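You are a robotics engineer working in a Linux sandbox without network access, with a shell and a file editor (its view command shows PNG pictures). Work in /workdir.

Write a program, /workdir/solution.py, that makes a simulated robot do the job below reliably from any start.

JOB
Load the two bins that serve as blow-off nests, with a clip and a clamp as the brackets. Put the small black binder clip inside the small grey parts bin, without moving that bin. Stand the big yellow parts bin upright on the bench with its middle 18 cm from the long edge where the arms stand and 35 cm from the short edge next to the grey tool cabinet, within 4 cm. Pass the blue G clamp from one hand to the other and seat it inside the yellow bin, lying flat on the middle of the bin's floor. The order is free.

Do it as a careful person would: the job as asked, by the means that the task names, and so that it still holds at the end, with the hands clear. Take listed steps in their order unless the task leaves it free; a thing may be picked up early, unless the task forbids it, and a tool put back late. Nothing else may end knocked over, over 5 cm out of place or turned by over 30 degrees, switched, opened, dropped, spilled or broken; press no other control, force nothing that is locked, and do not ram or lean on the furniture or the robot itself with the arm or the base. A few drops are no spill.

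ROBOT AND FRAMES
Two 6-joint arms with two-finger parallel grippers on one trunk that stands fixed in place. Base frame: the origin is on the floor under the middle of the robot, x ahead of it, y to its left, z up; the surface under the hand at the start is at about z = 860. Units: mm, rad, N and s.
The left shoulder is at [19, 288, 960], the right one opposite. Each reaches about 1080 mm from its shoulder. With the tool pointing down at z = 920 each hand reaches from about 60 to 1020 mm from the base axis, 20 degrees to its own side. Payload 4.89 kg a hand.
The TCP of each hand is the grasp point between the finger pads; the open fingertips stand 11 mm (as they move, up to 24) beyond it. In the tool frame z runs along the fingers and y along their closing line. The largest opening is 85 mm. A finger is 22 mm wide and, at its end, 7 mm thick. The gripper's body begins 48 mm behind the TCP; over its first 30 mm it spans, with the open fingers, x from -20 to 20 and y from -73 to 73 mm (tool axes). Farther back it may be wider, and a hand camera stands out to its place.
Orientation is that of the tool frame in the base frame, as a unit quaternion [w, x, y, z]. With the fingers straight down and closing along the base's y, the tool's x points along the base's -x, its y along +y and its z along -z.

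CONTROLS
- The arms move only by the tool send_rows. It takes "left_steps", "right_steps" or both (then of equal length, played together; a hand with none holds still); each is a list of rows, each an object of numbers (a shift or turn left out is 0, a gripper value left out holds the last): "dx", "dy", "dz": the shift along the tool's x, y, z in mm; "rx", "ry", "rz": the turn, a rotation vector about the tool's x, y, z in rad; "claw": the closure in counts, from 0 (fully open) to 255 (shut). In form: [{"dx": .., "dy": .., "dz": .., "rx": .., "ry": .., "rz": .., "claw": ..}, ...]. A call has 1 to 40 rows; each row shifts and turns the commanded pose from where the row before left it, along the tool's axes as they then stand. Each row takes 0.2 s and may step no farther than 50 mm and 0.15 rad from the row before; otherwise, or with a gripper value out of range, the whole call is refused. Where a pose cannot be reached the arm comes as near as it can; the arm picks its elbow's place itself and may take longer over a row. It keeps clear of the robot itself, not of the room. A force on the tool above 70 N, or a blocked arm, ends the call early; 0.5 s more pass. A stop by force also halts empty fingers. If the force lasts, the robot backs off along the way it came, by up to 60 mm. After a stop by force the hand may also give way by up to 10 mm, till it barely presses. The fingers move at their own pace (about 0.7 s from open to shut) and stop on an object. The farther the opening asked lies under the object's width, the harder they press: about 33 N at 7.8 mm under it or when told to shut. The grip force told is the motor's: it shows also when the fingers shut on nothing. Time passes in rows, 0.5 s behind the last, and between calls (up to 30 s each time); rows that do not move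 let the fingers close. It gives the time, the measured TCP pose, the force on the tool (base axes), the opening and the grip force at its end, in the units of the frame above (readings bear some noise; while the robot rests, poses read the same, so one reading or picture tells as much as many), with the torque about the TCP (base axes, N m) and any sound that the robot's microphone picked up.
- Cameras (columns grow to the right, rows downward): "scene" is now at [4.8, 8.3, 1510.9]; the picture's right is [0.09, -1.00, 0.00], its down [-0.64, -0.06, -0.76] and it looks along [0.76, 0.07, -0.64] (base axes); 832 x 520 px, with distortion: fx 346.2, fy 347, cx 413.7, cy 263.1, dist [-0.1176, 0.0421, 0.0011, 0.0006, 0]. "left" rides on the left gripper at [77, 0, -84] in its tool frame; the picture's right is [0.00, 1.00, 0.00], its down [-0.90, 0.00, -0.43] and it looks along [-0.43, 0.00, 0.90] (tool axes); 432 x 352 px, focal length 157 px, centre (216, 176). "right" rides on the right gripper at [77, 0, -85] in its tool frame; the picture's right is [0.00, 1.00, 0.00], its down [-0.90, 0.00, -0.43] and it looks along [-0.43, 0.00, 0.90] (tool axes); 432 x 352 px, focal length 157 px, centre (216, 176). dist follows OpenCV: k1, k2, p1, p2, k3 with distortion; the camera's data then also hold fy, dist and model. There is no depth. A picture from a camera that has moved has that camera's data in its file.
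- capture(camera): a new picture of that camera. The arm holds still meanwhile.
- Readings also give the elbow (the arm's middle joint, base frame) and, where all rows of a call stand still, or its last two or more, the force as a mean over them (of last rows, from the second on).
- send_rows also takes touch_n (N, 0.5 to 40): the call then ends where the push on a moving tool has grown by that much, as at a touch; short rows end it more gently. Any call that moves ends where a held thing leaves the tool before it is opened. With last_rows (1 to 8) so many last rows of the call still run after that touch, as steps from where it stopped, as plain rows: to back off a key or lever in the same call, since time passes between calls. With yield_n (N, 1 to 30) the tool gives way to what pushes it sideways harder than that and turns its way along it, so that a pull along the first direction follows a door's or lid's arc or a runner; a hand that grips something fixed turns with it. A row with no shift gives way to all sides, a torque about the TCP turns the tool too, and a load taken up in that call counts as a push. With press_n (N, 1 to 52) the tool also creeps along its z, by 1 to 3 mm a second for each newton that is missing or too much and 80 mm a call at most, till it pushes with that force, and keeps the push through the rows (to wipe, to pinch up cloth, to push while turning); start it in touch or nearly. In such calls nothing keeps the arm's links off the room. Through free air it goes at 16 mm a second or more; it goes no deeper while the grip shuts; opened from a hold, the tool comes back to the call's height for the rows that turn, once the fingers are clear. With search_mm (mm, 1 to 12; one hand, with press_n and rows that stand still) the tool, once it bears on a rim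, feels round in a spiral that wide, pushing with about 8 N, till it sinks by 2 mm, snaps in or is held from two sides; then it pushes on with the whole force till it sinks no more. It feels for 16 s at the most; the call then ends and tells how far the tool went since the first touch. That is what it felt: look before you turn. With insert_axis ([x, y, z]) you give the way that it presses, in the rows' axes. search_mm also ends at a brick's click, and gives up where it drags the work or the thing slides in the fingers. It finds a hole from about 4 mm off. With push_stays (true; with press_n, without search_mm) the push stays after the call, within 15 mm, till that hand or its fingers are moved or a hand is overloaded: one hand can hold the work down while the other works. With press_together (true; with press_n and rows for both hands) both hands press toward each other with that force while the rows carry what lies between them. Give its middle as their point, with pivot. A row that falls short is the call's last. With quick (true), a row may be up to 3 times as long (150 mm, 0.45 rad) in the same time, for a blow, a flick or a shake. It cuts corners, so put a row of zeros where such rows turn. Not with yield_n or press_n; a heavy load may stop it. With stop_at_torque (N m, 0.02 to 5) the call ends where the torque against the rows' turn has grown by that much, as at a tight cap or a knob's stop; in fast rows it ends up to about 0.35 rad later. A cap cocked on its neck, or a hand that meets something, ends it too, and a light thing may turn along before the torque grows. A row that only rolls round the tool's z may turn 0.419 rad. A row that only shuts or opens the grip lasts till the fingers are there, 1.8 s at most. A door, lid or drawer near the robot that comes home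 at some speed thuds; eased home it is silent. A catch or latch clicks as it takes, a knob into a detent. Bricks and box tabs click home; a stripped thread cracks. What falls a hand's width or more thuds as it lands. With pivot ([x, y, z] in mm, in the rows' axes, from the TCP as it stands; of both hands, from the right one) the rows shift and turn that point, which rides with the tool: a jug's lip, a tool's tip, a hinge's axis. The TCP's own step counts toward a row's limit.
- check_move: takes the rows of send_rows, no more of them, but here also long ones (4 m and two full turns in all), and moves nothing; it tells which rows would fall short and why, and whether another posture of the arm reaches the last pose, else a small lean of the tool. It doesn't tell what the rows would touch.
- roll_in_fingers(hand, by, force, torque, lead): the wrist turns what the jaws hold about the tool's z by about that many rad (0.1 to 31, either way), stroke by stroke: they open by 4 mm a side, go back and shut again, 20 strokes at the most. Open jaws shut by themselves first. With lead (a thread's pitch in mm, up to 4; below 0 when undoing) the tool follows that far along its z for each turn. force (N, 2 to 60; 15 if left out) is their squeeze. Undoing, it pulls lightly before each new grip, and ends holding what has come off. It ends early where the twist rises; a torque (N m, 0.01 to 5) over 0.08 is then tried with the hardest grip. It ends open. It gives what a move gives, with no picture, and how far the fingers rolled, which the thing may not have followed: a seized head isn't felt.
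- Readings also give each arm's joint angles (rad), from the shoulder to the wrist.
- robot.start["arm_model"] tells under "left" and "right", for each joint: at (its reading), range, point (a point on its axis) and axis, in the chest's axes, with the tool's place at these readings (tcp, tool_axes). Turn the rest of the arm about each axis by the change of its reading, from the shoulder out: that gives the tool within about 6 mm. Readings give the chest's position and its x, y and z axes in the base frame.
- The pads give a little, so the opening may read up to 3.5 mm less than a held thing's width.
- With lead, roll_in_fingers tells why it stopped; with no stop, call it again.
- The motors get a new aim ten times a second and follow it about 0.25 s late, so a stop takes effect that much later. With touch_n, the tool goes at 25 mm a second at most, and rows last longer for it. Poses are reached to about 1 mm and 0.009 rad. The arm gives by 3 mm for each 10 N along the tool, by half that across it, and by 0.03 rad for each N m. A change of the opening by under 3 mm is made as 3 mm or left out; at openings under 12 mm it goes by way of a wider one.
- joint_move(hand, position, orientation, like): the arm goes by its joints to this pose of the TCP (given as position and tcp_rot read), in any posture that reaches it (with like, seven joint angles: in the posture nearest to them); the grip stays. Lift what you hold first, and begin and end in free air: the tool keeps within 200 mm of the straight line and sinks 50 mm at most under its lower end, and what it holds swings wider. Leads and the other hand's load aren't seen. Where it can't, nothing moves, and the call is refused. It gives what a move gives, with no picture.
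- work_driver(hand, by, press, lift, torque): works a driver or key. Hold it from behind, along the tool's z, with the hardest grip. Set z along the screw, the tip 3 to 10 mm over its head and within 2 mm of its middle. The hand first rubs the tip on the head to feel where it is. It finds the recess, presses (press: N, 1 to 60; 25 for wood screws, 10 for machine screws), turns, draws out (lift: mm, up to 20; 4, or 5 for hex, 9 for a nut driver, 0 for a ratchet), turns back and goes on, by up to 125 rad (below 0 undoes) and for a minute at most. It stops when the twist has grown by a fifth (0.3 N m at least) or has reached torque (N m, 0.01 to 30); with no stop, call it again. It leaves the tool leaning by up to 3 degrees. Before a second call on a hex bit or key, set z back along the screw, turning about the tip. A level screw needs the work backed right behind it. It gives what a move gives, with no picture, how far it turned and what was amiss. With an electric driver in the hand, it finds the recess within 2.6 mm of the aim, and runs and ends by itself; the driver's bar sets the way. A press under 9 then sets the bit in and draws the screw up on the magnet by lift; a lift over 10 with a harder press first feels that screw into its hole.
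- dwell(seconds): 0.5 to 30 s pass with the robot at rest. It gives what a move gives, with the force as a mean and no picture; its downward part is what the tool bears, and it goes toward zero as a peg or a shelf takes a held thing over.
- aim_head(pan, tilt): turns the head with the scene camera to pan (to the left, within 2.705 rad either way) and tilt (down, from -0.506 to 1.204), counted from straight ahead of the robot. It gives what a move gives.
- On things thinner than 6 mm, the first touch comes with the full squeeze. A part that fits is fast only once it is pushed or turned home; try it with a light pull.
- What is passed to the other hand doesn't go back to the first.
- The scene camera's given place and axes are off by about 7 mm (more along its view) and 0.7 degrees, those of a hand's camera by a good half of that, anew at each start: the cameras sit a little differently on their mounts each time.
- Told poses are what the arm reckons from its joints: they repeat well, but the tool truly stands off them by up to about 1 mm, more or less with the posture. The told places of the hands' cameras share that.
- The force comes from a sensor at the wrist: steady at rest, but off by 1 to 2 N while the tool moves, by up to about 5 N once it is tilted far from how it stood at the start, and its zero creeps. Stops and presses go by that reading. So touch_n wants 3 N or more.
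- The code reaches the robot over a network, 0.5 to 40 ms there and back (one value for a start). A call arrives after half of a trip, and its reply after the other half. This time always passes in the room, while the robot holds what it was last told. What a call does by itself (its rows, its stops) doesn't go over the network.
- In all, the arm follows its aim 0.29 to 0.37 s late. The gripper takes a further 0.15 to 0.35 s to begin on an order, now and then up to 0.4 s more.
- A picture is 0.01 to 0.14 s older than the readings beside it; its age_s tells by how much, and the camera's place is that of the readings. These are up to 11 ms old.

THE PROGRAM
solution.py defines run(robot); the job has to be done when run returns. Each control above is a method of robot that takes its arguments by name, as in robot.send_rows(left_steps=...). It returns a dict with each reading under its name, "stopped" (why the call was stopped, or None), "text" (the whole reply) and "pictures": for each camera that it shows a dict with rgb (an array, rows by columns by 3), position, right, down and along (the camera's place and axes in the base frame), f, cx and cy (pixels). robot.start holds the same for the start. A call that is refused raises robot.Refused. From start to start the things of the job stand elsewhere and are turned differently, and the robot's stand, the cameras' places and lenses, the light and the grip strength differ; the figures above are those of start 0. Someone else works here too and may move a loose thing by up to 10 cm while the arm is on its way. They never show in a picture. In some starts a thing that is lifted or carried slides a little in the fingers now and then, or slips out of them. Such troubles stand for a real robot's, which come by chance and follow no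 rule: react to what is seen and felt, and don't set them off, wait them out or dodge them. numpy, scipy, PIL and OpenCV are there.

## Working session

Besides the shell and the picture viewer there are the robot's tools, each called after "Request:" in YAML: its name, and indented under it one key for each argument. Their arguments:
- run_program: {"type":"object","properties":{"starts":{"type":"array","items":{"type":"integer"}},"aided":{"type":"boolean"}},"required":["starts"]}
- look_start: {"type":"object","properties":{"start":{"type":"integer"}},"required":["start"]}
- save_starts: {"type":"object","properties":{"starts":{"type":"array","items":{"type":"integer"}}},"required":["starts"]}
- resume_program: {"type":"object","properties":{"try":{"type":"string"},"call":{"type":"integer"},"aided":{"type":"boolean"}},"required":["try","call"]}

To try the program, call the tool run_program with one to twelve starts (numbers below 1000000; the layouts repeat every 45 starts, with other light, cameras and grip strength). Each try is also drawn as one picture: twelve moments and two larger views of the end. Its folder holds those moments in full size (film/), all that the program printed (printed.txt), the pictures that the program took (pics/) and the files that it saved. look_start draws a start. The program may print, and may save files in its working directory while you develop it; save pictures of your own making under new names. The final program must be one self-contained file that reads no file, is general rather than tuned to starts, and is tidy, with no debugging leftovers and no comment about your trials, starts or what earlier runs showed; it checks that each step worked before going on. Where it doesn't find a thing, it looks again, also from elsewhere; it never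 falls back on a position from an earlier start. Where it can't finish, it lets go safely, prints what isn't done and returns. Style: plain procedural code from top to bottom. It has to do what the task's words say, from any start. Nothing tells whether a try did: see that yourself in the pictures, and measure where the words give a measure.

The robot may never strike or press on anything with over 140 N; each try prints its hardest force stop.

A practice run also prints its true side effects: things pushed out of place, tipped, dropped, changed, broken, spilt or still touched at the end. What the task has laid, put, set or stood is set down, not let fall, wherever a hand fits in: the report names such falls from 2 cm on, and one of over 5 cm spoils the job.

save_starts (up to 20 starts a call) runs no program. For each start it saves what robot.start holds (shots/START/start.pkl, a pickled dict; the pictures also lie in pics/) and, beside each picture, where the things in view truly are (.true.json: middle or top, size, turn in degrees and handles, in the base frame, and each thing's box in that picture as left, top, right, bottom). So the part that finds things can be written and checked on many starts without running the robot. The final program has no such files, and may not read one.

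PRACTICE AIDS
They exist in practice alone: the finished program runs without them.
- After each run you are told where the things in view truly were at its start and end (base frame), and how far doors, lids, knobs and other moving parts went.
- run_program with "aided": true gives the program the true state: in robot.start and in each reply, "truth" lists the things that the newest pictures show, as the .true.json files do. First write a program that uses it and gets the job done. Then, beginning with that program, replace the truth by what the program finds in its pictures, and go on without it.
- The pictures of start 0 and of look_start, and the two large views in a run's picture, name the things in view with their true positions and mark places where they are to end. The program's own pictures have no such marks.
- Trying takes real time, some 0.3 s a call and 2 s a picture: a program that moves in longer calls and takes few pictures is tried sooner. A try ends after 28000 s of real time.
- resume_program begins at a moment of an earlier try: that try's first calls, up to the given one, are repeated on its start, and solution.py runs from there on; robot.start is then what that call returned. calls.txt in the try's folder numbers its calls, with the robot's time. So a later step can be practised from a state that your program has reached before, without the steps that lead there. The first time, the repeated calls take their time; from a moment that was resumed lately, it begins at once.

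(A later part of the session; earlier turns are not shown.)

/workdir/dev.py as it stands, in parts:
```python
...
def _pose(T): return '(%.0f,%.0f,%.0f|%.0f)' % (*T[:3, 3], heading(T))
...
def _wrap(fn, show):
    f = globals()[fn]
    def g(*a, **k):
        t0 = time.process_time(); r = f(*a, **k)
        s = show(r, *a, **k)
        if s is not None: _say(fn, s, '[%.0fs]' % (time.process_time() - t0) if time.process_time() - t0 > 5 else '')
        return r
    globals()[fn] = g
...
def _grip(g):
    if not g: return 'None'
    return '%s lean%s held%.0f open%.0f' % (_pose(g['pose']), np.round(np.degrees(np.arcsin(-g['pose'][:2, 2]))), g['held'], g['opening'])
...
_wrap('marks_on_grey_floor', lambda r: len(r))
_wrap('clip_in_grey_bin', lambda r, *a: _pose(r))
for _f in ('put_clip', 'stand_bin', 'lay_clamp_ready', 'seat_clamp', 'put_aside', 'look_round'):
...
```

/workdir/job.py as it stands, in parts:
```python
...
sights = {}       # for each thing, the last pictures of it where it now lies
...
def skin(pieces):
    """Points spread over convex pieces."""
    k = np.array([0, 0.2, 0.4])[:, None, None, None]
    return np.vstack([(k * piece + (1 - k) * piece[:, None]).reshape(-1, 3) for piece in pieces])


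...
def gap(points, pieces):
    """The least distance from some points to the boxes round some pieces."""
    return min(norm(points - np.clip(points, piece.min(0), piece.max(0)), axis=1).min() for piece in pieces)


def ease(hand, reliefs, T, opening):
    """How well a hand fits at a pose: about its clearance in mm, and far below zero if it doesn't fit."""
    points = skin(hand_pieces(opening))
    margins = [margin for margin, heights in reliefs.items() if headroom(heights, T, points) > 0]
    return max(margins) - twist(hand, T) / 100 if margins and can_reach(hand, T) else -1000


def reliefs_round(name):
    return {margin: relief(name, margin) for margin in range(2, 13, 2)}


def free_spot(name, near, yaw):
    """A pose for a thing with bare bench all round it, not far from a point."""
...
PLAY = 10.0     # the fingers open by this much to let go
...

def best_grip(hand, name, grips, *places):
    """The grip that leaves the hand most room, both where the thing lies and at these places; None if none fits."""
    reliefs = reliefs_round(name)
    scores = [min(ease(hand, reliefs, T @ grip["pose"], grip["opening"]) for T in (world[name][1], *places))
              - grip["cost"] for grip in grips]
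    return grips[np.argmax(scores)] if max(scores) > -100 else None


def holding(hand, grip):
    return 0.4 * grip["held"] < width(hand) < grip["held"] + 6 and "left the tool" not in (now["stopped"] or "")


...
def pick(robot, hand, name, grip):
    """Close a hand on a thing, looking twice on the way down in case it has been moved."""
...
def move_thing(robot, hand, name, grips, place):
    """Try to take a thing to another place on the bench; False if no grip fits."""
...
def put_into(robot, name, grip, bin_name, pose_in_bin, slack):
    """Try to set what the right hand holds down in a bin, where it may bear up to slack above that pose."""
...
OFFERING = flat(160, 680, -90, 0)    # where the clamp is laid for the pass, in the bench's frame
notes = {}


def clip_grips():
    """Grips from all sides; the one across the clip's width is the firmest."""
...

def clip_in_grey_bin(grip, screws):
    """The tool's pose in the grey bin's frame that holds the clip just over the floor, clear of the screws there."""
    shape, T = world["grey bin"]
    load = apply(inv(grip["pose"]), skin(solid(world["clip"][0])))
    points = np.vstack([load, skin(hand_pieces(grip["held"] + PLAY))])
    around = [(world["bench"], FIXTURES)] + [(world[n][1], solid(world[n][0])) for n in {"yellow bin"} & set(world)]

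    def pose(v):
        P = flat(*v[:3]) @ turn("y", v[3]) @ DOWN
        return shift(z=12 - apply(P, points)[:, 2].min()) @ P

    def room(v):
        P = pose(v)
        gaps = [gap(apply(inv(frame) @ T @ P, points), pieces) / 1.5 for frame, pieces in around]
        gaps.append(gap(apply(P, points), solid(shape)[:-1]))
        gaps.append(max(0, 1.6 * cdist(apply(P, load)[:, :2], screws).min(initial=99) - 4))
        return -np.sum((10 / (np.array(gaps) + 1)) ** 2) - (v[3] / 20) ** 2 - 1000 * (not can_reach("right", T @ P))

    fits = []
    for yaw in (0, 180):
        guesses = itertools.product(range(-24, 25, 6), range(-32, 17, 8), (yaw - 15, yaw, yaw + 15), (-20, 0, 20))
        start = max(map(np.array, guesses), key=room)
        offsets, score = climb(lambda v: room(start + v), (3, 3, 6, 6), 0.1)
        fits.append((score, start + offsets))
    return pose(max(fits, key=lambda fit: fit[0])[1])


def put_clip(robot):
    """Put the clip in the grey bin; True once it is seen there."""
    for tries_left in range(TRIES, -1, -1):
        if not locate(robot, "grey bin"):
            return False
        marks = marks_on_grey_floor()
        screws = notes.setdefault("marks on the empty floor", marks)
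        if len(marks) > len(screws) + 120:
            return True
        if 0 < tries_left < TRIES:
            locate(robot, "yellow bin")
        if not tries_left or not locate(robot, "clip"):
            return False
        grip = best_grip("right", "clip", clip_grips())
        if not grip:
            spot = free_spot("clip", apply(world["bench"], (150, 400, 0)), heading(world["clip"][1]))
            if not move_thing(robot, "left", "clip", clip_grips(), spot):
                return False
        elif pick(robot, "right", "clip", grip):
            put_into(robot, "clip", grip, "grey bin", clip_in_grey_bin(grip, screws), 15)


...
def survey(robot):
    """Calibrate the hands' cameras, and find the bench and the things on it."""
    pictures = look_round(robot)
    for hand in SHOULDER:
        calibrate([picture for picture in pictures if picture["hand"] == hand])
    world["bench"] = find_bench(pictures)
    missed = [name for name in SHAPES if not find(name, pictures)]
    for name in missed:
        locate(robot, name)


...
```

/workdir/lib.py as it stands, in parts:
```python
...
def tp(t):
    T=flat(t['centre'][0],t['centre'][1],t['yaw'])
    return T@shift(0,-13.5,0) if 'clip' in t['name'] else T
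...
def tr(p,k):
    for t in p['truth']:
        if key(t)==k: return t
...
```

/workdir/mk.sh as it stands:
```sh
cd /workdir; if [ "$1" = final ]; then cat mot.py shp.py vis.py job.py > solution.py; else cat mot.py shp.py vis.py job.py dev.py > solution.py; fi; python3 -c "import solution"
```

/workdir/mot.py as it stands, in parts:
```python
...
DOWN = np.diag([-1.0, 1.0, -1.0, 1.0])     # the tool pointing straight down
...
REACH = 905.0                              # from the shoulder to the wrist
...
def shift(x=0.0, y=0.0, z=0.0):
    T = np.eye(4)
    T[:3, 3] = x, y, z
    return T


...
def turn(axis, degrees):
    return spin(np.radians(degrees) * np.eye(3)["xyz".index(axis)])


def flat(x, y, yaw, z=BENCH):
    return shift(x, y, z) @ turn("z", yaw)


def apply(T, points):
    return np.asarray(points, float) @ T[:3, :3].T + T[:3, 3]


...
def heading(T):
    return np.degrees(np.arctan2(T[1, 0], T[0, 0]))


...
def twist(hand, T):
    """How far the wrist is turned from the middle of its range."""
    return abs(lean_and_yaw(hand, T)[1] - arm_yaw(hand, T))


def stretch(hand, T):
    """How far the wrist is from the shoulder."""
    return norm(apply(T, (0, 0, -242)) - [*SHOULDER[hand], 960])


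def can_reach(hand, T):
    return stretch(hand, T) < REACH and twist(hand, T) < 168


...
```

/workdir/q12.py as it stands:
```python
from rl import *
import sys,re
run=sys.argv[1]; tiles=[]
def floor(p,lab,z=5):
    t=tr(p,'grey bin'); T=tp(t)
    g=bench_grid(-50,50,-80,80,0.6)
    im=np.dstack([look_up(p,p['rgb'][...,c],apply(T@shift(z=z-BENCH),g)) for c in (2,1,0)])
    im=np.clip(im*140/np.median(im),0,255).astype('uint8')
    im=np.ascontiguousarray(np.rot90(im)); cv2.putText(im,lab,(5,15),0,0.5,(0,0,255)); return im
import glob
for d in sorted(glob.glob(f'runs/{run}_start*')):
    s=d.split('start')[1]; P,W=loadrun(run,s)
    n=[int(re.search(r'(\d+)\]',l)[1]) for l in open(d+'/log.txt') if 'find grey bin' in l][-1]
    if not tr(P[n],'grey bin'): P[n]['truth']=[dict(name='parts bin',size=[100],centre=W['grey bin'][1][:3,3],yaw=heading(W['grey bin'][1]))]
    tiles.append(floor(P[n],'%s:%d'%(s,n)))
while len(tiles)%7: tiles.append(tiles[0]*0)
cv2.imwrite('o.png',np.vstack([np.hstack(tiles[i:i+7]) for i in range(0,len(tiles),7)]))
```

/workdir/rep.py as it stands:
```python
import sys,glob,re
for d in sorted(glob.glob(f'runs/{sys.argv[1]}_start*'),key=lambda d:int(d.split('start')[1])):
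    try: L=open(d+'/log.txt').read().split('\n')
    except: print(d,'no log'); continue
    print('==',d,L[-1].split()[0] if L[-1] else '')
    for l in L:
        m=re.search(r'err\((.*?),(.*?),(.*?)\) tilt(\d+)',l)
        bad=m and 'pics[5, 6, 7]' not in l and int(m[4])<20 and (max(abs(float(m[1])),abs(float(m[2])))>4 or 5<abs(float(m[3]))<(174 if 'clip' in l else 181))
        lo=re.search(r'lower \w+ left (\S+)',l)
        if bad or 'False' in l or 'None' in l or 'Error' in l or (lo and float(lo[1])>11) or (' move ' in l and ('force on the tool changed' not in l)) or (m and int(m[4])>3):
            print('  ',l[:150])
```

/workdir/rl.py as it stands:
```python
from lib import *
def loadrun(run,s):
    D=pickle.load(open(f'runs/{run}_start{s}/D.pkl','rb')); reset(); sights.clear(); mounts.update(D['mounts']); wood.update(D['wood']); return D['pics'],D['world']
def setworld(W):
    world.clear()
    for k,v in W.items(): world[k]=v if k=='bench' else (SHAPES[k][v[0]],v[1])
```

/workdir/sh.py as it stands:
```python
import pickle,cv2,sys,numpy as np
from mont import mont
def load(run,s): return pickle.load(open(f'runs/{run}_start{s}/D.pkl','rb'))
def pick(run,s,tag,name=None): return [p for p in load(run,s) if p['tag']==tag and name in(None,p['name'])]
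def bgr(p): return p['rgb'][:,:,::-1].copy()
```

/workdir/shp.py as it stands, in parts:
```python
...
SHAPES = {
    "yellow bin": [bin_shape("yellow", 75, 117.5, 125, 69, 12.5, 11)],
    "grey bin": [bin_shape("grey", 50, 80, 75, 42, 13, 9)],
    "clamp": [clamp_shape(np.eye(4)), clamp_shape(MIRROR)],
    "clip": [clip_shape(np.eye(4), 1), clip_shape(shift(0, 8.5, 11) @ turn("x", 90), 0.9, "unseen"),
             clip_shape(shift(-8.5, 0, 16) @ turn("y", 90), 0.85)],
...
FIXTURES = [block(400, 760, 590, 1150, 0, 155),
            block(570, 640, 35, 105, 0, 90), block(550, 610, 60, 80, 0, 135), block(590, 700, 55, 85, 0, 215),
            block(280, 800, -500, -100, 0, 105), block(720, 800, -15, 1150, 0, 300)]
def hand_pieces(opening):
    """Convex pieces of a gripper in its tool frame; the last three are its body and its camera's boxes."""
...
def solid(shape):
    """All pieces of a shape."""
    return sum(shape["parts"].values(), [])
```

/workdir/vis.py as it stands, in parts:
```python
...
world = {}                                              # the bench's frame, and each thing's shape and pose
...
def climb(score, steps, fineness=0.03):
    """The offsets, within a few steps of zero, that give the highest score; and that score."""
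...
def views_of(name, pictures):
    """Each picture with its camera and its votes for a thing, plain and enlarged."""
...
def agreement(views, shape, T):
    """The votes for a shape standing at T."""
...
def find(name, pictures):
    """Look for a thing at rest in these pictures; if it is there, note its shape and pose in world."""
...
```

Request:
run_program:
  starts: [98,51,143]
  aided: true

```text
start 98: the program ran to its end; ended at 318 s after 138 calls; force stops 0; side effects: spare screw tipped; picture: runs/018_start98/film.png
truly, at the start (base frame, mm): binder clip middle [509.0, 76.0, 868.0], turned 5.0 degrees; parts bin middle [903.0, -229.0, 897.0], turned 91.0 degrees; parts bin middle [474.0, -177.0, 922.0], turned 135.0 degrees; workbench front strip top [460.0, 450.0, 860.0], turned -90.0 degrees; g clamp middle [494.0, 379.0, 873.0], turned 28.0 degrees
truly, at the end (base frame, mm): parts bin middle [903.0, -229.0, 897.0], turned 91.0 degrees; parts bin middle [507.0, -54.0, 923.0], turned 0.0 degrees; workbench front strip top [460.0, 450.0, 860.0], turned -90.0 degrees; g clamp middle [501.0, -55.0, 877.0], turned -90.0 degrees; yellow disc left wing middle [626.0, -159.0, 861.0], turned to -0.0 degrees (shut 0.0, open 50.0); light test card middle [635.0, 780.0, 860.0], its own corners [[608.0, 823.0, 860.0], [614.0, 733.0, 860.0], [662.0, 737.0, 860.0], [656.0, 827.0, 860.0]], 100% lying open; yellow scoring disc middle [657.0, -170.0, 861.0], turned 110.0 degrees; yellow disc right tip middle [655.0, -125.0, 861.0], turned to -0.0 degrees (shut 0.0, open 50.0); yellow disc right wing middle [674.0, -141.0, 861.0], turned to -0.0 degrees (shut 0.0, open 50.0)
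truly, parts that move: yellow disc right tip turns from 0 (shut) to 50 (open) degrees: -0 at the start, -0 to -0 on the way, -0 at the end; yellow disc right wing turns from 0 (shut) to 50 (open) degrees: -0 at the start, -0 to -0 on the way, -0 at the end; blue disc right wing turns from 0 (shut) to 50 (open) degrees: -0 at the start, -0 to -0 on the way, -0 at the end; blue disc left wing turns from 0 (shut) to 50 (open) degrees: -0 at the start, -0 to -0 on the way, -0 at the end; blue disc right tip turns from 0 (shut) to 50 (open) degrees: -0 at the start, -0 to -0 on the way, -0 at the end; blue disc left tip turns from 0 (shut) to 50 (open) degrees: -0 at the start, -0 to -0 on the way, -0 at the end; right anvil wheel turns from 0 (shut) to 360 (open) degrees: -0 at the start, -0 to -0 on the way, -0 at the end; hand wheel turns from 0 (shut) to 360 (open) degrees: -0 at the start, -0 to -0 on the way, -0 at the end

start 51: the program ran to its end; ended at 500 s after 218 calls; force stops 0; side effects: none; picture: runs/018_start51/film.png
truly, at the start (base frame, mm): binder clip middle [574.0, 169.0, 868.0], turned -4.0 degrees; parts bin middle [698.0, -258.0, 897.0], turned -87.0 degrees; parts bin middle [516.0, -221.0, 922.0], turned 178.0 degrees; workbench front strip top [460.0, 500.0, 860.0], turned -90.0 degrees; g clamp middle [517.0, 488.0, 873.0], turned -72.0 degrees; yellow disc left wing middle [626.0, -109.0, 861.0], turned to -0.0 degrees (shut 0.0, open 50.0); yellow scoring disc middle [657.0, -120.0, 861.0], turned 110.0 degrees; yellow disc left tip middle [630.0, -84.0, 861.0], turned to -0.0 degrees (shut 0.0, open 50.0); yellow disc right tip middle [655.0, -75.0, 861.0], turned to -0.0 degrees (shut 0.0, open 50.0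); yellow disc right wing middle [674.0, -91.0, 861.0], turned to -0.0 degrees (shut 0.0, open 50.0); blue disc right wing middle [645.0, 148.0, 861.0], turned to -0.0 degrees (shut 0.0, open 50.0); blue scoring disc middle [651.0, 181.0, 861.0], turned -50.0 degrees; small hex key middle [642.0, 119.0, 861.0], turned -75.0 degrees
truly, at the end (base frame, mm): binder clip middle [669.0, -272.0, 872.0], turned 171.0 degrees; parts bin middle [698.0, -258.0, 897.0], turned -87.0 degrees; parts bin middle [509.0, -1.0, 923.0], turned 0.0 degrees; workbench front strip top [460.0, 500.0, 860.0], turned -90.0 degrees; g clamp middle [506.0, -2.0, 877.0], turned -90.0 degrees; yellow disc left wing middle [626.0, -109.0, 861.0], turned to -0.0 degrees (shut 0.0, open 50.0); light test card middle [635.0, 830.0, 860.0], its own corners [[608.0, 873.0, 860.0], [614.0, 783.0, 860.0], [662.0, 787.0, 860.0], [656.0, 876.0, 860.0]], 100% lying open; yellow scoring disc middle [657.0, -120.0, 861.0], turned 110.0 degrees
truly, parts that move: yellow disc left wing turns from 0 (shut) to 50 (open) degrees: -0 at the start, -0 to -0 on the way, -0 at the end; yellow disc left tip turns from 0 (shut) to 50 (open) degrees: -0 at the start, -0 to -0 on the way, -0 at the end; yellow disc right tip turns from 0 (shut) to 50 (open) degrees: -0 at the start, -0 to -0 on the way, -0 at the end; yellow disc right wing turns from 0 (shut) to 50 (open) degrees: -0 at the start, -0 to -0 on the way, -0 at the end; blue disc right wing turns from 0 (shut) to 50 (open) degrees: -0 at the start, -0 to -0 on the way, -0 at the end; blue disc right tip turns from 0 (shut) to 50 (open) degrees: -0 at the start, -0 to -0 on the way, -0 at the end; blue disc left wing turns from 0 (shut) to 50 (open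) degrees: -0 at the start, -0 to -0 on the way, -0 at the end; blue disc left tip turns from 0 (shut) to 50 (open) degrees: -0 at the start, -0 to -0 on the way, -0 at the end

start 143: the program ran to its end; ended at 320 s after 138 calls; force stops 0; side effects: none; picture: runs/018_start143/film.png
truly, at the start (base frame, mm): binder clip middle [509.0, 76.0, 868.0], turned 5.0 degrees; parts bin middle [903.0, -229.0, 897.0], turned 91.0 degrees; parts bin middle [474.0, -177.0, 922.0], turned 135.0 degrees; workbench front strip top [460.0, 450.0, 860.0], turned -90.0 degrees; g clamp middle [494.0, 379.0, 873.0], turned 28.0 degrees; blue scoring disc middle [651.0, 132.0, 861.0], turned -50.0 degrees; blue disc right wing middle [645.0, 99.0, 861.0], turned to -0.0 degrees (shut 0.0, open 50.0); small hex key middle [641.0, 69.0, 861.0], turned -75.0 degrees; blue disc right tip middle [669.0, 90.0, 861.0], turned to -0.0 degrees (shut 0.0, open 50.0); blue disc left wing middle [685.0, 131.0, 861.0], turned to -0.0 degrees (shut 0.0, open 50.0); yellow disc left wing middle [626.0, -159.0, 861.0], turned to -0.0 degrees (shut 0.0, open 50.0); blue disc left tip middle [689.0, 106.0, 861.0], turned to -0.0 degrees (shut 0.0, open 50.0); yellow disc left tip middle [630.0, -134.0, 861.0], turned to -0.0 degrees (shut 0.0, open 50.0); yellow scoring disc middle [657.0, -170.0, 861.0], turned 110.0 degrees; yellow disc right tip middle [655.0, -125.0, 861.0], turned to -0.0 degrees (shut 0.0, open 50.0)
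truly, at the end (base frame, mm): parts bin middle [903.0, -229.0, 897.0], turned 91.0 degrees; parts bin middle [510.0, -47.0, 923.0], turned 0.0 degrees; workbench front strip top [460.0, 450.0, 860.0], turned -90.0 degrees; g clamp middle [508.0, -49.0, 877.0], turned -90.0 degrees; yellow disc left wing middle [626.0, -159.0, 861.0], turned to -0.0 degrees (shut 0.0, open 50.0); light test card middle [635.0, 780.0, 860.0], its own corners [[608.0, 823.0, 860.0], [614.0, 733.0, 860.0], [662.0, 737.0, 860.0], [656.0, 827.0, 860.0]], 100% lying open; yellow scoring disc middle [657.0, -170.0, 861.0], turned 110.0 degrees; yellow disc left tip middle [630.0, -134.0, 861.0], turned to -0.0 degrees (shut 0.0, open 50.0); yellow disc right tip middle [655.0, -125.0, 861.0], turned to -0.0 degrees (shut 0.0, open 50.0)
truly, parts that move: blue disc right wing turns from 0 (shut) to 50 (open) degrees: -0 at the start, -0 to -0 on the way, -0 at the end; blue disc right tip turns from 0 (shut) to 50 (open) degrees: -0 at the start, -0 to -0 on the way, -0 at the end; blue disc left wing turns from 0 (shut) to 50 (open) degrees: -0 at the start, -0 to -0 on the way, -0 at the end; yellow disc left wing turns from 0 (shut) to 50 (open) degrees: -0 at the start, -0 to -0 on the way, -0 at the end; blue disc left tip turns from 0 (shut) to 50 (open) degrees: -0 at the start, -0 to -0 on the way, -0 at the end; yellow disc left tip turns from 0 (shut) to 50 (open) degrees: -0 at the start, -0 to -0 on the way, -0 at the end; yellow disc right tip turns from 0 (shut) to 50 (open) degrees: -0 at the start, -0 to -0 on the way, -0 at the end; yellow disc right wing turns from 0 (shut) to 50 (open) degrees: -0 at the start, -0 to -0 on the way, -0 at the end
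```

```bash
cd /workdir; python3 rep.py 018 | cut -c1-170; for s in 98 143 51; do grep -h -A7 "clip_in_grey" runs/018_start$s/log.txt | cut -c1-130 | head -8; done; python3 q12.py 018; python3 -c "
import cv2; im=cv2.imread('o.png')[:, :501]; cv2.imwrite('o.png',cv2.resize(im,None,fx=2,fy=2,interpolation=cv2.INTER_CUBIC))"
```

```text
== runs/018_start51 495
      55 find grey bin True pics[8] v0 (692,-258,860|-87) q0.88 err(0.1,-5.9,0.0) tilt0 
      58 find clip True pics[9] v0 (572,156,860|3) q0.92 err(-1.0,0.1,6.7) tilt0 
      91 move right to (740,-143,920|86) off [2.3 0.8 0.1] 0deg w0.0 F[-0.4, -0.5, 0.1] stopped in row 35 (right hand): the held thing left the tool; the
      91 carry clip False w0.0 
      99 put_aside == None 
     116 still_there clip True pics[14, 15] v0 (738,-153,860|-175) q0.92 err(0.2,-0.5,7.0) tilt0 
     121 still_there clip False pics[16] 
     121 pick right clip False w53.0 
     319 move left to (503,335,940|91) off [  0.1  -0.4 -22.9] 0deg w42.8 F[-0.3, 0.2, -0.2] stopped in row 7 (left hand): the held thing left the tool; 
     329 pass_clamp == False 
     373 move left to (504,334,939|91) off [ 0.  -0.2 -2.7] 0deg w49.6 F[-0.5, 0.3, 0.6] stopped in row 10 (left hand): the held thing left the tool; the
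     382 pass_clamp == False 
     423 move right to (504,272,1105|-89) off [ 1.1 -0.3 -2.8] 0deg w41.1 F[-1.0, -1.1, -1.2]  
== runs/018_start98 314
== runs/018_start143 316
   79 clip_in_grey_bin (-18,7,55|-1) [6s]
   79 route (511,63,935|96) (837,-131,935|90) (837,-131,1017|90) (897,-246,1017|90) 
   97 carry clip True w31.9 
   97 still_there grey bin True pics[8, 12] v0 (903,-229,860|91) q0.83 err(0.0,0.5,0.5) tilt0 
  106 lower right left -0.3 w31.9 F[-1.1, 0.5, 1.7] 
  117 find grey bin True pics[8, 12, 13] v0 (903,-229,860|91) q0.95 err(0.3,0.3,0.1) tilt0 
  117 marks_on_grey_floor 1006 
  117 put_clip == True [9s]
   81 clip_in_grey_bin (-18,7,55|-1) [6s]
   81 route (511,63,935|95) (840,-125,935|90) (840,-125,1017|90) (898,-246,1017|90) 
   99 carry clip True w31.9 
   99 still_there grey bin True pics[8, 12] v0 (904,-232,860|91) q0.95 err(-2.8,-0.9,0.4) tilt0 
  107 lower right left 0.1 w31.9 F[-1.0, 0.7, -1.2] 
  118 find grey bin True pics[8, 12, 13] v0 (904,-232,860|91) q0.95 err(-2.6,-0.9,0.4) tilt0 
  118 marks_on_grey_floor 983 
  118 put_clip == True [8s]
   75 clip_in_grey_bin (-0,-22,40|173) [6s]
   75 route (571,155,920|-92) (740,-143,920|86) (740,-143,1002|86) (670,-259,1002|86) 
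   91 move right to (740,-143,920|86) off [2.3 0.8 0.1] 0deg w0.0 F[-0.4, -0.5, 0.1] stopped in row 35 (right hand): the held thin
   91 carry clip False w0.0 
   99 put_aside == None 
  105 find grey bin True pics[8, 12] v0 (696,-258,860|-87) q0.93 err(-0.0,-1.9,-0.0) tilt0 
  105 marks_on_grey_floor 57 
  107 find yellow bin True pics[13] v0 (516,-220,860|178) q0.96 err(-0.4,-1.1,0.3) tilt0 
```

View /workdir/o.png

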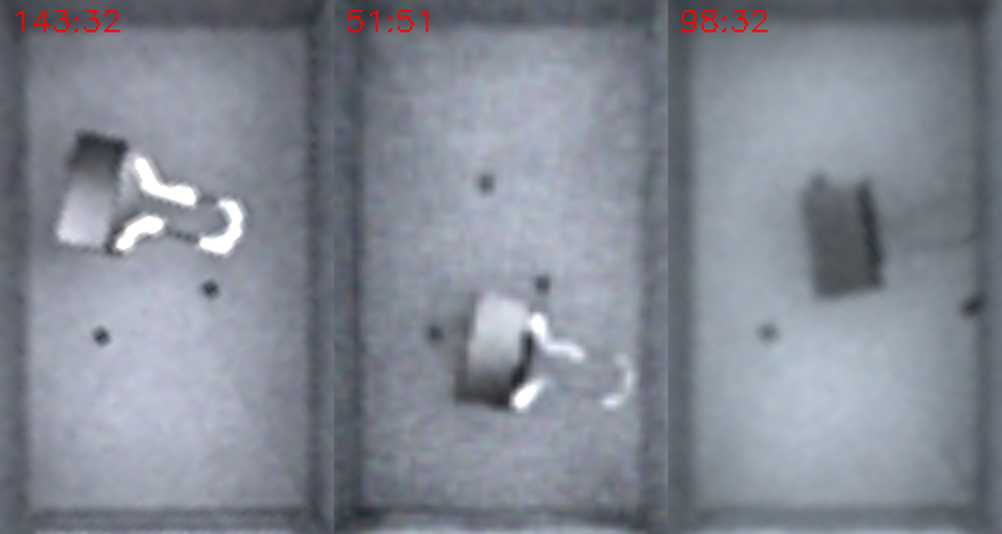

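```bash
cd /workdir
cat > q17.py <<'E'
from rl import *
import glob,re,sys
from multiprocessing import Pool
def one(d):
    run,s=re.search(r'(\d+)_start(\d+)',d).groups()
    P,W=loadrun(run,s)
    l=[l for l in open(d+'/log.txt')]; i=[k for k,x in enumerate(l) if 'marks_on' in x]
    if not i: return
    n=int(re.search(r'(\d+)\]',l[i[0]-1])[1]); t=tr(P[n],'grey bin')
    if not t: return
    X=tp(t); out=[]
    for ids in ([n],[5,6,n],[4,5,6,7,n]):
        setworld(P[n]['world']); ok=find('grey bin',[P[k] for k in ids]); D=inv(X)@world['grey bin'][1]; out+=[D[0,3],D[1,3],heading(D),ok]
    return [int(s)]+out
with Pool(2) as p: R=np.array([r for r in p.map(one,sorted(glob.glob('runs/01[3-8]_start*'))) if r])
np.set_printoptions(suppress=True,linewidth=150)
print(len(R),'rms',np.sqrt((R[:,1:]**2).mean(0)).round(1),'\nmax',abs(R[:,1:]).max(0).round(1),'ok',R[:,4::4].sum(0))
print(R[abs(R[:,[1,2,5,6,9,10]]).max(1)>3].round(1))
E
python3 q17.py
```

```text
39 rms [1.1 1.3 0.4 1.  1.1 1.1 0.4 1.  1.2 1.3 0.4 1. ] 
max [3.1 5.9 0.7 1.  2.7 2.2 0.7 1.  2.9 2.6 1.  1. ] ok [39. 39. 39.]
[[ 9.  -3.1  1.6  0.1  1.  -2.7  0.9  0.3  1.  -2.9  0.  -0.2  1. ]
 [51.   0.1 -5.9  0.   1.   0.6 -2.2 -0.4  1.   0.7 -2.2 -0.4  1. ]]
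```

```bash
cd /workdir && python3 - <<'E'
def sub(f, pairs):
    s=open(f).read()
    for a,b in pairs:
        assert s.count(a)==1,(f,a,s.count(a))
        s=s.replace(a,b)
    open(f,'w').write(s)
s=open('job.py').read()
i=s.index('def best_grip('); j=s.index('def holding(')
s=s[:i]+'''def fitting(hand, name, grips, *places):
    """The grips that fit both where the thing lies and at these places; first those that leave the hand most room."""
    reliefs = reliefs_round(name)
    grips = [dict(grip, worth=min(ease(hand, reliefs, T @ grip["pose"], grip["opening"]) - grip["cost"]
                                  for T in (world[name][1], *places))) for grip in grips]
    return sorted((grip for grip in grips if grip["worth"] > -100), key=lambda grip: -grip["worth"])


def best_grip(hand, name, grips, *places):
    return next(iter(fitting(hand, name, grips, *places)), None)


'''+s[j:]
i=s.index('def clip_in_grey_bin('); j=s.index('def put_clip(')
s=s[:i]+'''def clip_in_grey_bin(grip, screws):
    """A pose of the tool in the grey bin's frame that holds the clip just over the floor, clear of the screws there.

    Gives a score for the grip and that pose together, the grip, and the pose."""
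    shape, T = world["grey bin"]
    load = apply(inv(grip["pose"]), skin(solid(world["clip"][0])))
    points = np.vstack([load, skin(hand_pieces(grip["held"] + PLAY))])
    around = [(world["bench"], FIXTURES)] + [(world[n][1], solid(world[n][0])) for n in {"yellow bin"} & set(world)]

    def pose(v):
        P = flat(*v[:3]) @ turn("y", v[3]) @ DOWN
        return shift(z=OVER_SCREWS - apply(P, points)[:, 2].min()) @ P

    def room(v):
        P = pose(v)
        gaps = [gap(apply(inv(frame) @ T @ P, points), pieces) / 1.5 for frame, pieces in around]
        gaps.append(gap(apply(P, points), solid(shape)[:-1]))
        gaps.append(max(0, 1.6 * cdist(apply(P, load)[:, :2], screws).min(initial=99) - 4))
        clip = P @ inv(grip["pose"])
        fall = clip[2, 3] - OVER_SCREWS + 10 * norm(clip[:2, 2])
        return -np.sum((10 / (np.array(gaps) + 1)) ** 2) - (fall / 7) ** 2 - 1000 * (not can_reach("right", T @ P))

    fits = []
    for yaw in (0, 180):
        guesses = itertools.product(range(-16, 17, 8), range(-40, 9, 8), (yaw - 12, yaw + 12), (-15, 0, 15))
        start = max(map(np.array, guesses), key=room)
        offsets, score = climb(lambda v: room(start + v), (3, 3, 6, 6), 0.1)
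        fits.append((grip["worth"] + score, grip, pose(start + offsets)))
    return max(fits, key=lambda fit: fit[0])


'''+s[j:]
open('job.py','w').write(s)
sub('job.py',[
('''        grip = best_grip("right", "clip", clip_grips())
        if not grip:
            spot = free_spot("clip", apply(world["bench"], (150, 400, 0)), heading(world["clip"][1]))
            if not move_thing(robot, "left", "clip", clip_grips(), spot):
                return False
        elif pick(robot, "right", "clip", grip):
            put_into(robot, "clip", grip, "grey bin", clip_in_grey_bin(grip, screws), 15)
''','''        plans = [clip_in_grey_bin(grip, screws) for grip in fitting("right", "clip", clip_grips())[:8]]
        if plans:
            _, grip, pose_in_bin = max(plans, key=lambda plan: plan[0])
            if pick(robot, "right", "clip", grip):
                put_into(robot, "clip", grip, "grey bin", pose_in_bin, 15)
        else:
            spot = free_spot("clip", apply(world["bench"], (150, 400, 0)), heading(world["clip"][1]))
            if not move_thing(robot, "left", "clip", clip_grips(), spot):
                return False
'''),
('''notes = {}
''','''OVER_SCREWS = 12.0                   # a height in the grey bin that clears the small screws standing on its floor
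notes = {}
'''),
('''    missed = [name for name in SHAPES if not find(name, pictures)]
''','''    missed = [name for name in SHAPES if not find(name, pictures)]
    if "grey bin" in world:
        sights["grey bin"] = sorted(pictures, key=lambda p: agreement(views_of("grey bin", [p]), *world["grey bin"]))
'''),
])
sub('dev.py',[("_wrap('clip_in_grey_bin', lambda r, *a: _pose(r))","_wrap('put_into', lambda r, robot, name, g, b, P, s: '%s %s at %s' % (name, _grip(g), _pose(P)))")])
E
sh mk.sh; cat > q15.py <<'E'
from rl import *
import glob,re,sys,time
from multiprocessing import Pool
C={}
for d in sorted(glob.glob('runs/01[1-7]_start*')):
    run,s=re.search(r'(\d+)_start(\d+)',d).groups(); C[int(s)%45]=(run,s)
SC=np.array([(x+dx,y+dy) for x,y in ((-5,27),(12,-4),(-20,-19)) for dx in (-2,0,2) for dy in (-2,0,2)])
def one(k):
    P,W=loadrun(*C[k]); setworld(P[10]['world']); t0=time.process_time()
    plans=[clip_in_grey_bin(g,SC) for g in fitting('right','clip',clip_grips())[:8]]
    sc,g,Pz=max(plans,key=lambda p:p[0]); sh,T=world['grey bin']
    cl=Pz@inv(g['pose']); load=apply(cl,skin(solid(world['clip'][0]))); hand=apply(Pz,skin(hand_pieces(42)))
    fx=gap(apply(inv(world['bench'])@T,hand),FIXTURES)
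    return '%2d %4.0f %4.0f %4.0f '%(k,*T[:2,3],heading(T))+'grip l%2.0f o%2.0f w%4.1f (%3.0f,%3.0f|%4.0f) lean%3.0f tilt%3.0f z%3.0f scr%4.1f wall%4.1f/%4.1f fix%3.0f st%3.0f sc%4.1f %2.0fs'%(np.degrees(np.arccos(-g['pose'][2,2])),g['opening'],g['worth'],*Pz[:2,3],heading(Pz@DOWN),np.degrees(np.arccos(-Pz[2,2])),np.degrees(np.arccos(min(1,cl[2,2]))),cl[2,3],cdist(load[:,:2],SC).min(),gap(load,solid(sh)[:-1]),gap(hand,solid(sh)[:-1]),fx,stretch('right',T@Pz),sc-g['worth'],time.process_time()-t0)
with Pool(2) as p:
    for l in p.map(one,sorted(C)): print(l)
E
python3 q15.py
```

```text
 0  824 -263    0 grip l 0 o54 w 8.1 (  0,-33| -23) lean  4 tilt  4 z 14 scr 8.6 wall 7.1/ 5.8 fix 10 st810 sc-4.9 22s
 1  750 -291   31 grip l 0 o54 w 9.9 (  1,-31| -10) lean  8 tilt  8 z 13 scr 9.8 wall26.4/ 8.9 fix 67 st703 sc-1.9 23s
 2  730 -202  -31 grip l 0 o54 w10.4 (  2,-31| 168) lean  8 tilt  8 z 13 scr10.6 wall25.5/ 8.3 fix102 st689 sc-1.8 22s
 3  734 -233  161 grip l 0 o54 w10.4 (  1,-31| 169) lean  7 tilt  7 z 13 scr10.2 wall26.1/ 8.5 fix 39 st759 sc-1.9 22s
 4  748 -273   76 grip l15 o54 w 8.4 (  8,-32|-171) lean  5 tilt 10 z 14 scr 8.7 wall11.0/ 7.8 fix 31 st753 sc-2.6 22s
 5  674 -254  161 grip l 0 o54 w 9.9 (  2,-31| 169) lean  9 tilt  9 z 13 scr10.0 wall26.2/ 8.8 fix153 st701 sc-2.0 22s
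 6  697 -257  -87 grip l 0 o54 w10.0 ( -3,-26| -11) lean  3 tilt  3 z 13 scr 6.4 wall 6.1/ 6.6 fix139 st663 sc-5.5 22s
 7  877 -213    1 grip l 0 o54 w 9.9 ( -1,-33|  10) lean 12 tilt 12 z 19 scr 8.3 wall 8.6/ 7.8 fix 14 st806 sc-5.0 21s
 8  903 -228   92 grip l15 o54 w 8.0 ( 21,-39| 170) lean 13 tilt  2 z 12 scr 5.8 wall 8.4/ 3.6 fix 22 st905 sc-7.5 23s
 9  790 -254   63 grip l 0 o54 w 9.9 ( 10,-32|  10) lean  6 tilt  6 z 15 scr 9.5 wall17.2/ 7.1 fix 33 st790 sc-2.7 20s
10  767 -296  109 grip l 0 o54 w10.6 ( 14,-31| -15) lean 12 tilt 12 z 13 scr 9.0 wall13.3/ 8.7 fix 19 st762 sc-2.6 23s
11  781 -261 -163 grip l 0 o54 w10.0 ( 12,-33|   9) lean  6 tilt  6 z 15 scr 9.9 wall17.4/ 7.0 fix 60 st771 sc-2.6 22s
12  662 -283  101 grip l 0 o54 w10.6 (  9,-33|-171) lean  6 tilt  6 z 15 scr 9.6 wall15.7/ 6.9 fix124 st678 sc-2.6 22s
13  746 -255 -139 grip l15 o54 w 8.4 (  8,-32|-171) lean  5 tilt 10 z 14 scr 8.8 wall11.7/ 7.9 fix 93 st723 sc-2.6 20s
15  681 -275 -109 grip l 0 o54 w10.3 (  2,-31| 168) lean  8 tilt  8 z 13 scr10.5 wall25.5/ 8.4 fix102 st660 sc-1.9 23s
16  739 -197  175 grip l 0 o54 w 9.0 ( 13,-32| 163) lean 14 tilt 14 z 13 scr 9.8 wall13.4/ 8.6 fix 74 st781 sc-2.0 23s
17  815 -272  -64 grip l15 o54 w 7.3 ( 12,-32|   9) lean  6 tilt  9 z 14 scr 9.7 wall15.5/ 7.4 fix 74 st754 sc-2.3 22s
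18  690 -287  130 grip l 0 o54 w 9.2 (  9,-33|-171) lean  6 tilt  6 z 15 scr 9.6 wall15.7/ 6.9 fix 60 st707 sc-2.6 22s
19  762 -231  115 grip l 0 o54 w10.5 ( 12,-33|  10) lean  6 tilt  6 z 15 scr10.0 wall17.3/ 6.9 fix 38 st787 sc-2.7 22s
20  792 -282    1 grip l 0 o54 w10.0 ( 10,-33|  10) lean  5 tilt  5 z 15 scr 9.8 wall17.0/ 6.8 fix 29 st750 sc-2.8 24s
21  677 -247  105 grip l 0 o54 w10.5 ( 12,-33|  10) lean  6 tilt  6 z 15 scr 9.9 wall17.4/ 7.0 fix 68 st702 sc-2.6 23s
22  699 -273 -138 grip l 0 o54 w 9.7 ( 10,-33|  10) lean  6 tilt  6 z 15 scr 9.6 wall17.1/ 7.0 fix 89 st676 sc-2.7 22s
23  773 -214   -0 grip l 0 o54 w 9.8 ( -0,-33|  10) lean 10 tilt 10 z 18 scr 8.0 wall 8.3/ 7.7 fix 15 st716 sc-4.4 23s
24  703 -252   11 grip l 0 o54 w 9.8 ( 12,-33|  10) lean  6 tilt  6 z 15 scr 9.9 wall17.2/ 6.9 fix 96 st676 sc-2.6 23s
25  774 -213    0 grip l 0 o54 w 9.9 (  1,-34| -23) lean  3 tilt  3 z 13 scr 9.9 wall 6.0/ 5.4 fix 11 st767 sc-4.5 22s
26  663 -255  141 grip l 0 o54 w10.6 (  9,-33|-171) lean  6 tilt  6 z 15 scr 9.6 wall15.7/ 6.9 fix 91 st688 sc-2.6 22s
27  877 -263    1 grip l 0 o54 w10.6 (  0,-33| -23) lean  3 tilt  3 z 13 scr 9.4 wall 6.4/ 5.5 fix  8 st857 sc-5.5 23s
28  818 -282   58 grip l 0 o54 w 9.8 (  8,-33|-171) lean  6 tilt  6 z 15 scr 9.4 wall15.4/ 7.2 fix 20 st808 sc-3.1 22s
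29  845 -243   -7 grip l 0 o54 w10.2 (  0,-31| -21) lean  4 tilt  4 z 14 scr 8.1 wall 6.5/ 6.6 fix 37 st828 sc-3.1 23s
```

```bash
cd /workdir && python3 - <<'E'
def sub(f, pairs):
    s=open(f).read()
    for a,b in pairs:
        assert s.count(a)==1,(f,a,s.count(a))
        s=s.replace(a,b)
    open(f,'w').write(s)
sub('job.py',[
('pieces) / 1.5 for frame','pieces) / 2.5 for frame'),
('''        return -np.sum((10 / (np.array(gaps) + 1)) ** 2) - (fall / 7) ** 2 - 1000 * (not can_reach("right", T @ P))
''','''        strain = max(0, stretch("right", T @ P) - REACH) + max(0, twist("right", T @ P) - 165)
        return -np.sum((10 / (np.array(gaps) + 1)) ** 2) - (fall / 8) ** 2 - (strain / 2) ** 2
'''),
('(yaw - 12, yaw + 12), (-15, 0, 15))','(yaw - 12, yaw + 12), (-18, 0, 18))'),
])
s=open('q15.py').read()
s=s.replace("t0=time.process_time()\n","t0=time.process_time(); world['clip']=(SHAPES['clip'][0],tp(tr(P[9],'clip') or tr(P[10],'clip'))@shift(0,-13.5))\n",1)
open('q15.py','w').write(s)
E
grep -n "def tp" -A3 lib.py; sh mk.sh; python3 q15.py
```

```text
4:def tp(t):
5-    T=flat(t['centre'][0],t['centre'][1],t['yaw'])
6-    return T@shift(0,-13.5,0) if 'clip' in t['name'] else T
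7-def key(t): return {'binder clip':'clip','g clamp':'clamp'}.get(t['name']) or (t['name']=='parts bin' and ('yellow bin' if t['size'][0]==150 else 'grey bin'))
 0  824 -263    0 grip l 0 o42 w 7.8 ( -1,-34|  10) lean 13 tilt 13 z 20 scr 8.8 wall 9.4/ 7.7 fix 21 st741 sc-5.0 21s
 1  750 -291   31 grip l 0 o54 w 9.9 (  8,-33|-171) lean  6 tilt  6 z 15 scr 9.4 wall15.4/ 7.2 fix 56 st723 sc-2.7 21s
 2  730 -202  -31 grip l15 o54 w 8.3 (  8,-32|-171) lean  2 tilt 13 z 15 scr 9.1 wall10.8/ 8.1 fix 98 st705 sc-2.4 23s
 3  734 -233  161 grip l 0 o54 w10.4 (  9,-33|-171) lean  6 tilt  6 z 15 scr 9.6 wall15.7/ 6.9 fix 55 st754 sc-2.7 22s
 4  748 -273   76 grip l15 o54 w 8.4 ( 10,-32|-170) lean  4 tilt 11 z 14 scr 8.9 wall13.2/ 8.0 fix 30 st754 sc-2.9 22s
 5  674 -254  161 grip l 0 o54 w 9.9 ( 11,-33|   9) lean  6 tilt  6 z 15 scr 9.7 wall17.8/ 7.2 fix144 st693 sc-2.6 21s
 6  697 -257  -87 grip l 0 o54 w10.2 ( -3,-27|  -7) lean  3 tilt  3 z 13 scr 6.3 wall 6.1/10.5 fix140 st661 sc-7.8 23s
 7  877 -213    1 grip l 0 o54 w 9.9 ( -2,-34|   9) lean 15 tilt 15 z 21 scr 8.7 wall 9.2/ 8.0 fix 20 st793 sc-5.5 22s
 8  903 -228   92 grip l 0 o54 w 9.4 ( -3,-28| 174) lean  3 tilt  3 z 13 scr 6.9 wall 5.8/10.0 fix 20 st906 sc-5.1 22s
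 9  790 -254   63 grip l 0 o54 w 9.9 ( 12,-32|  10) lean  7 tilt  7 z 16 scr 9.6 wall17.0/ 7.4 fix 33 st789 sc-3.0 22s
10  767 -296  109 grip l 0 o54 w10.6 ( 11,-33|-173) lean  2 tilt  2 z 12 scr 8.8 wall15.0/ 6.5 fix 20 st768 sc-3.9 22s
11  781 -261 -163 grip l 0 o54 w10.0 ( 10,-33|  10) lean  6 tilt  6 z 15 scr 9.8 wall17.2/ 7.0 fix 60 st772 sc-2.6 21s
12  662 -283  101 grip l 0 o54 w10.6 (  9,-33|-171) lean  6 tilt  6 z 15 scr 9.5 wall15.9/ 7.1 fix124 st678 sc-2.6 22s
13  746 -255 -139 grip l30 o54 w 6.2 ( 13,-32|-170) lean 11 tilt 19 z 16 scr 9.4 wall16.7/ 7.7 fix 92 st742 sc-3.1 22s
15  681 -275 -109 grip l 0 o54 w10.3 ( 10,-33|  10) lean  6 tilt  6 z 15 scr 9.7 wall17.2/ 7.0 fix112 st641 sc-2.7 21s
16  739 -197  175 grip l15 o54 w 6.3 (  8,-32|-171) lean  5 tilt 10 z 14 scr 8.8 wall11.0/ 7.7 fix 89 st763 sc-2.5 21s
17  815 -272  -64 grip l15 o54 w 7.3 ( 11,-32|   9) lean  5 tilt 10 z 14 scr 9.5 wall14.9/ 7.6 fix 74 st754 sc-2.4 20s
18  690 -287  130 grip l 0 o54 w 9.3 (  9,-33|-171) lean  6 tilt  6 z 15 scr 9.6 wall15.6/ 7.0 fix 59 st707 sc-2.7 20s
19  762 -231  115 grip l 0 o54 w10.5 ( 12,-33|   9) lean  6 tilt  6 z 15 scr 9.9 wall17.0/ 7.1 fix 37 st787 sc-2.8 20s
20  792 -282    1 grip l 0 o54 w10.0 ( 10,-32|  10) lean  7 tilt  7 z 16 scr 9.2 wall17.4/ 7.6 fix 32 st743 sc-3.1 22s
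21  677 -247  105 grip l 0 o54 w10.5 ( 10,-33|  10) lean  6 tilt  6 z 15 scr 9.7 wall17.1/ 7.0 fix 68 st702 sc-2.6 20s
22  699 -273 -138 grip l 0 o54 w 9.7 ( 11,-33|  10) lean  6 tilt  6 z 15 scr 9.6 wall17.5/ 7.2 fix 89 st677 sc-2.8 21s
23  773 -214   -0 grip l 0 o54 w 9.9 ( -1,-34|   8) lean 13 tilt 13 z 20 scr 8.6 wall 8.9/ 7.7 fix 21 st702 sc-5.0 21s
24  703 -252   11 grip l 0 o54 w 9.8 ( 10,-33|  10) lean  6 tilt  6 z 15 scr 9.6 wall17.0/ 7.1 fix 95 st673 sc-2.8 21s
25  774 -213    0 grip l 0 o54 w 9.5 ( -2,-34|   7) lean 13 tilt 13 z 20 scr 8.5 wall 8.4/ 7.5 fix 21 st704 sc-5.0 21s
26  663 -255  141 grip l 0 o54 w10.6 (  9,-33|-171) lean  6 tilt  6 z 15 scr 9.6 wall15.9/ 7.0 fix 91 st688 sc-2.6 21s
27  877 -263    1 grip l 0 o54 w10.6 (  0,-37|-168) lean 19 tilt 19 z 24 scr11.1 wall13.5/ 7.6 fix 18 st769 sc-7.0 21s
28  818 -282   58 grip l 0 o54 w 9.8 ( -2,-31| -13) lean  1 tilt  1 z 12 scr 7.5 wall 6.5/ 6.9 fix 35 st808 sc-3.5 21s
29  845 -243   -7 grip l 0 o54 w10.2 (  0,-32| -22) lean  3 tilt  3 z 13 scr 8.4 wall 6.4/ 6.4 fix 37 st827 sc-3.3 21s
```

```bash
cd /workdir && sh mk.sh && cat >> solution.py <<'E'
def lay_clamp_ready(robot): return True
def seat_clamp(robot): return True
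def stand_bin(robot): return True
E
```

```text
(no output)
```

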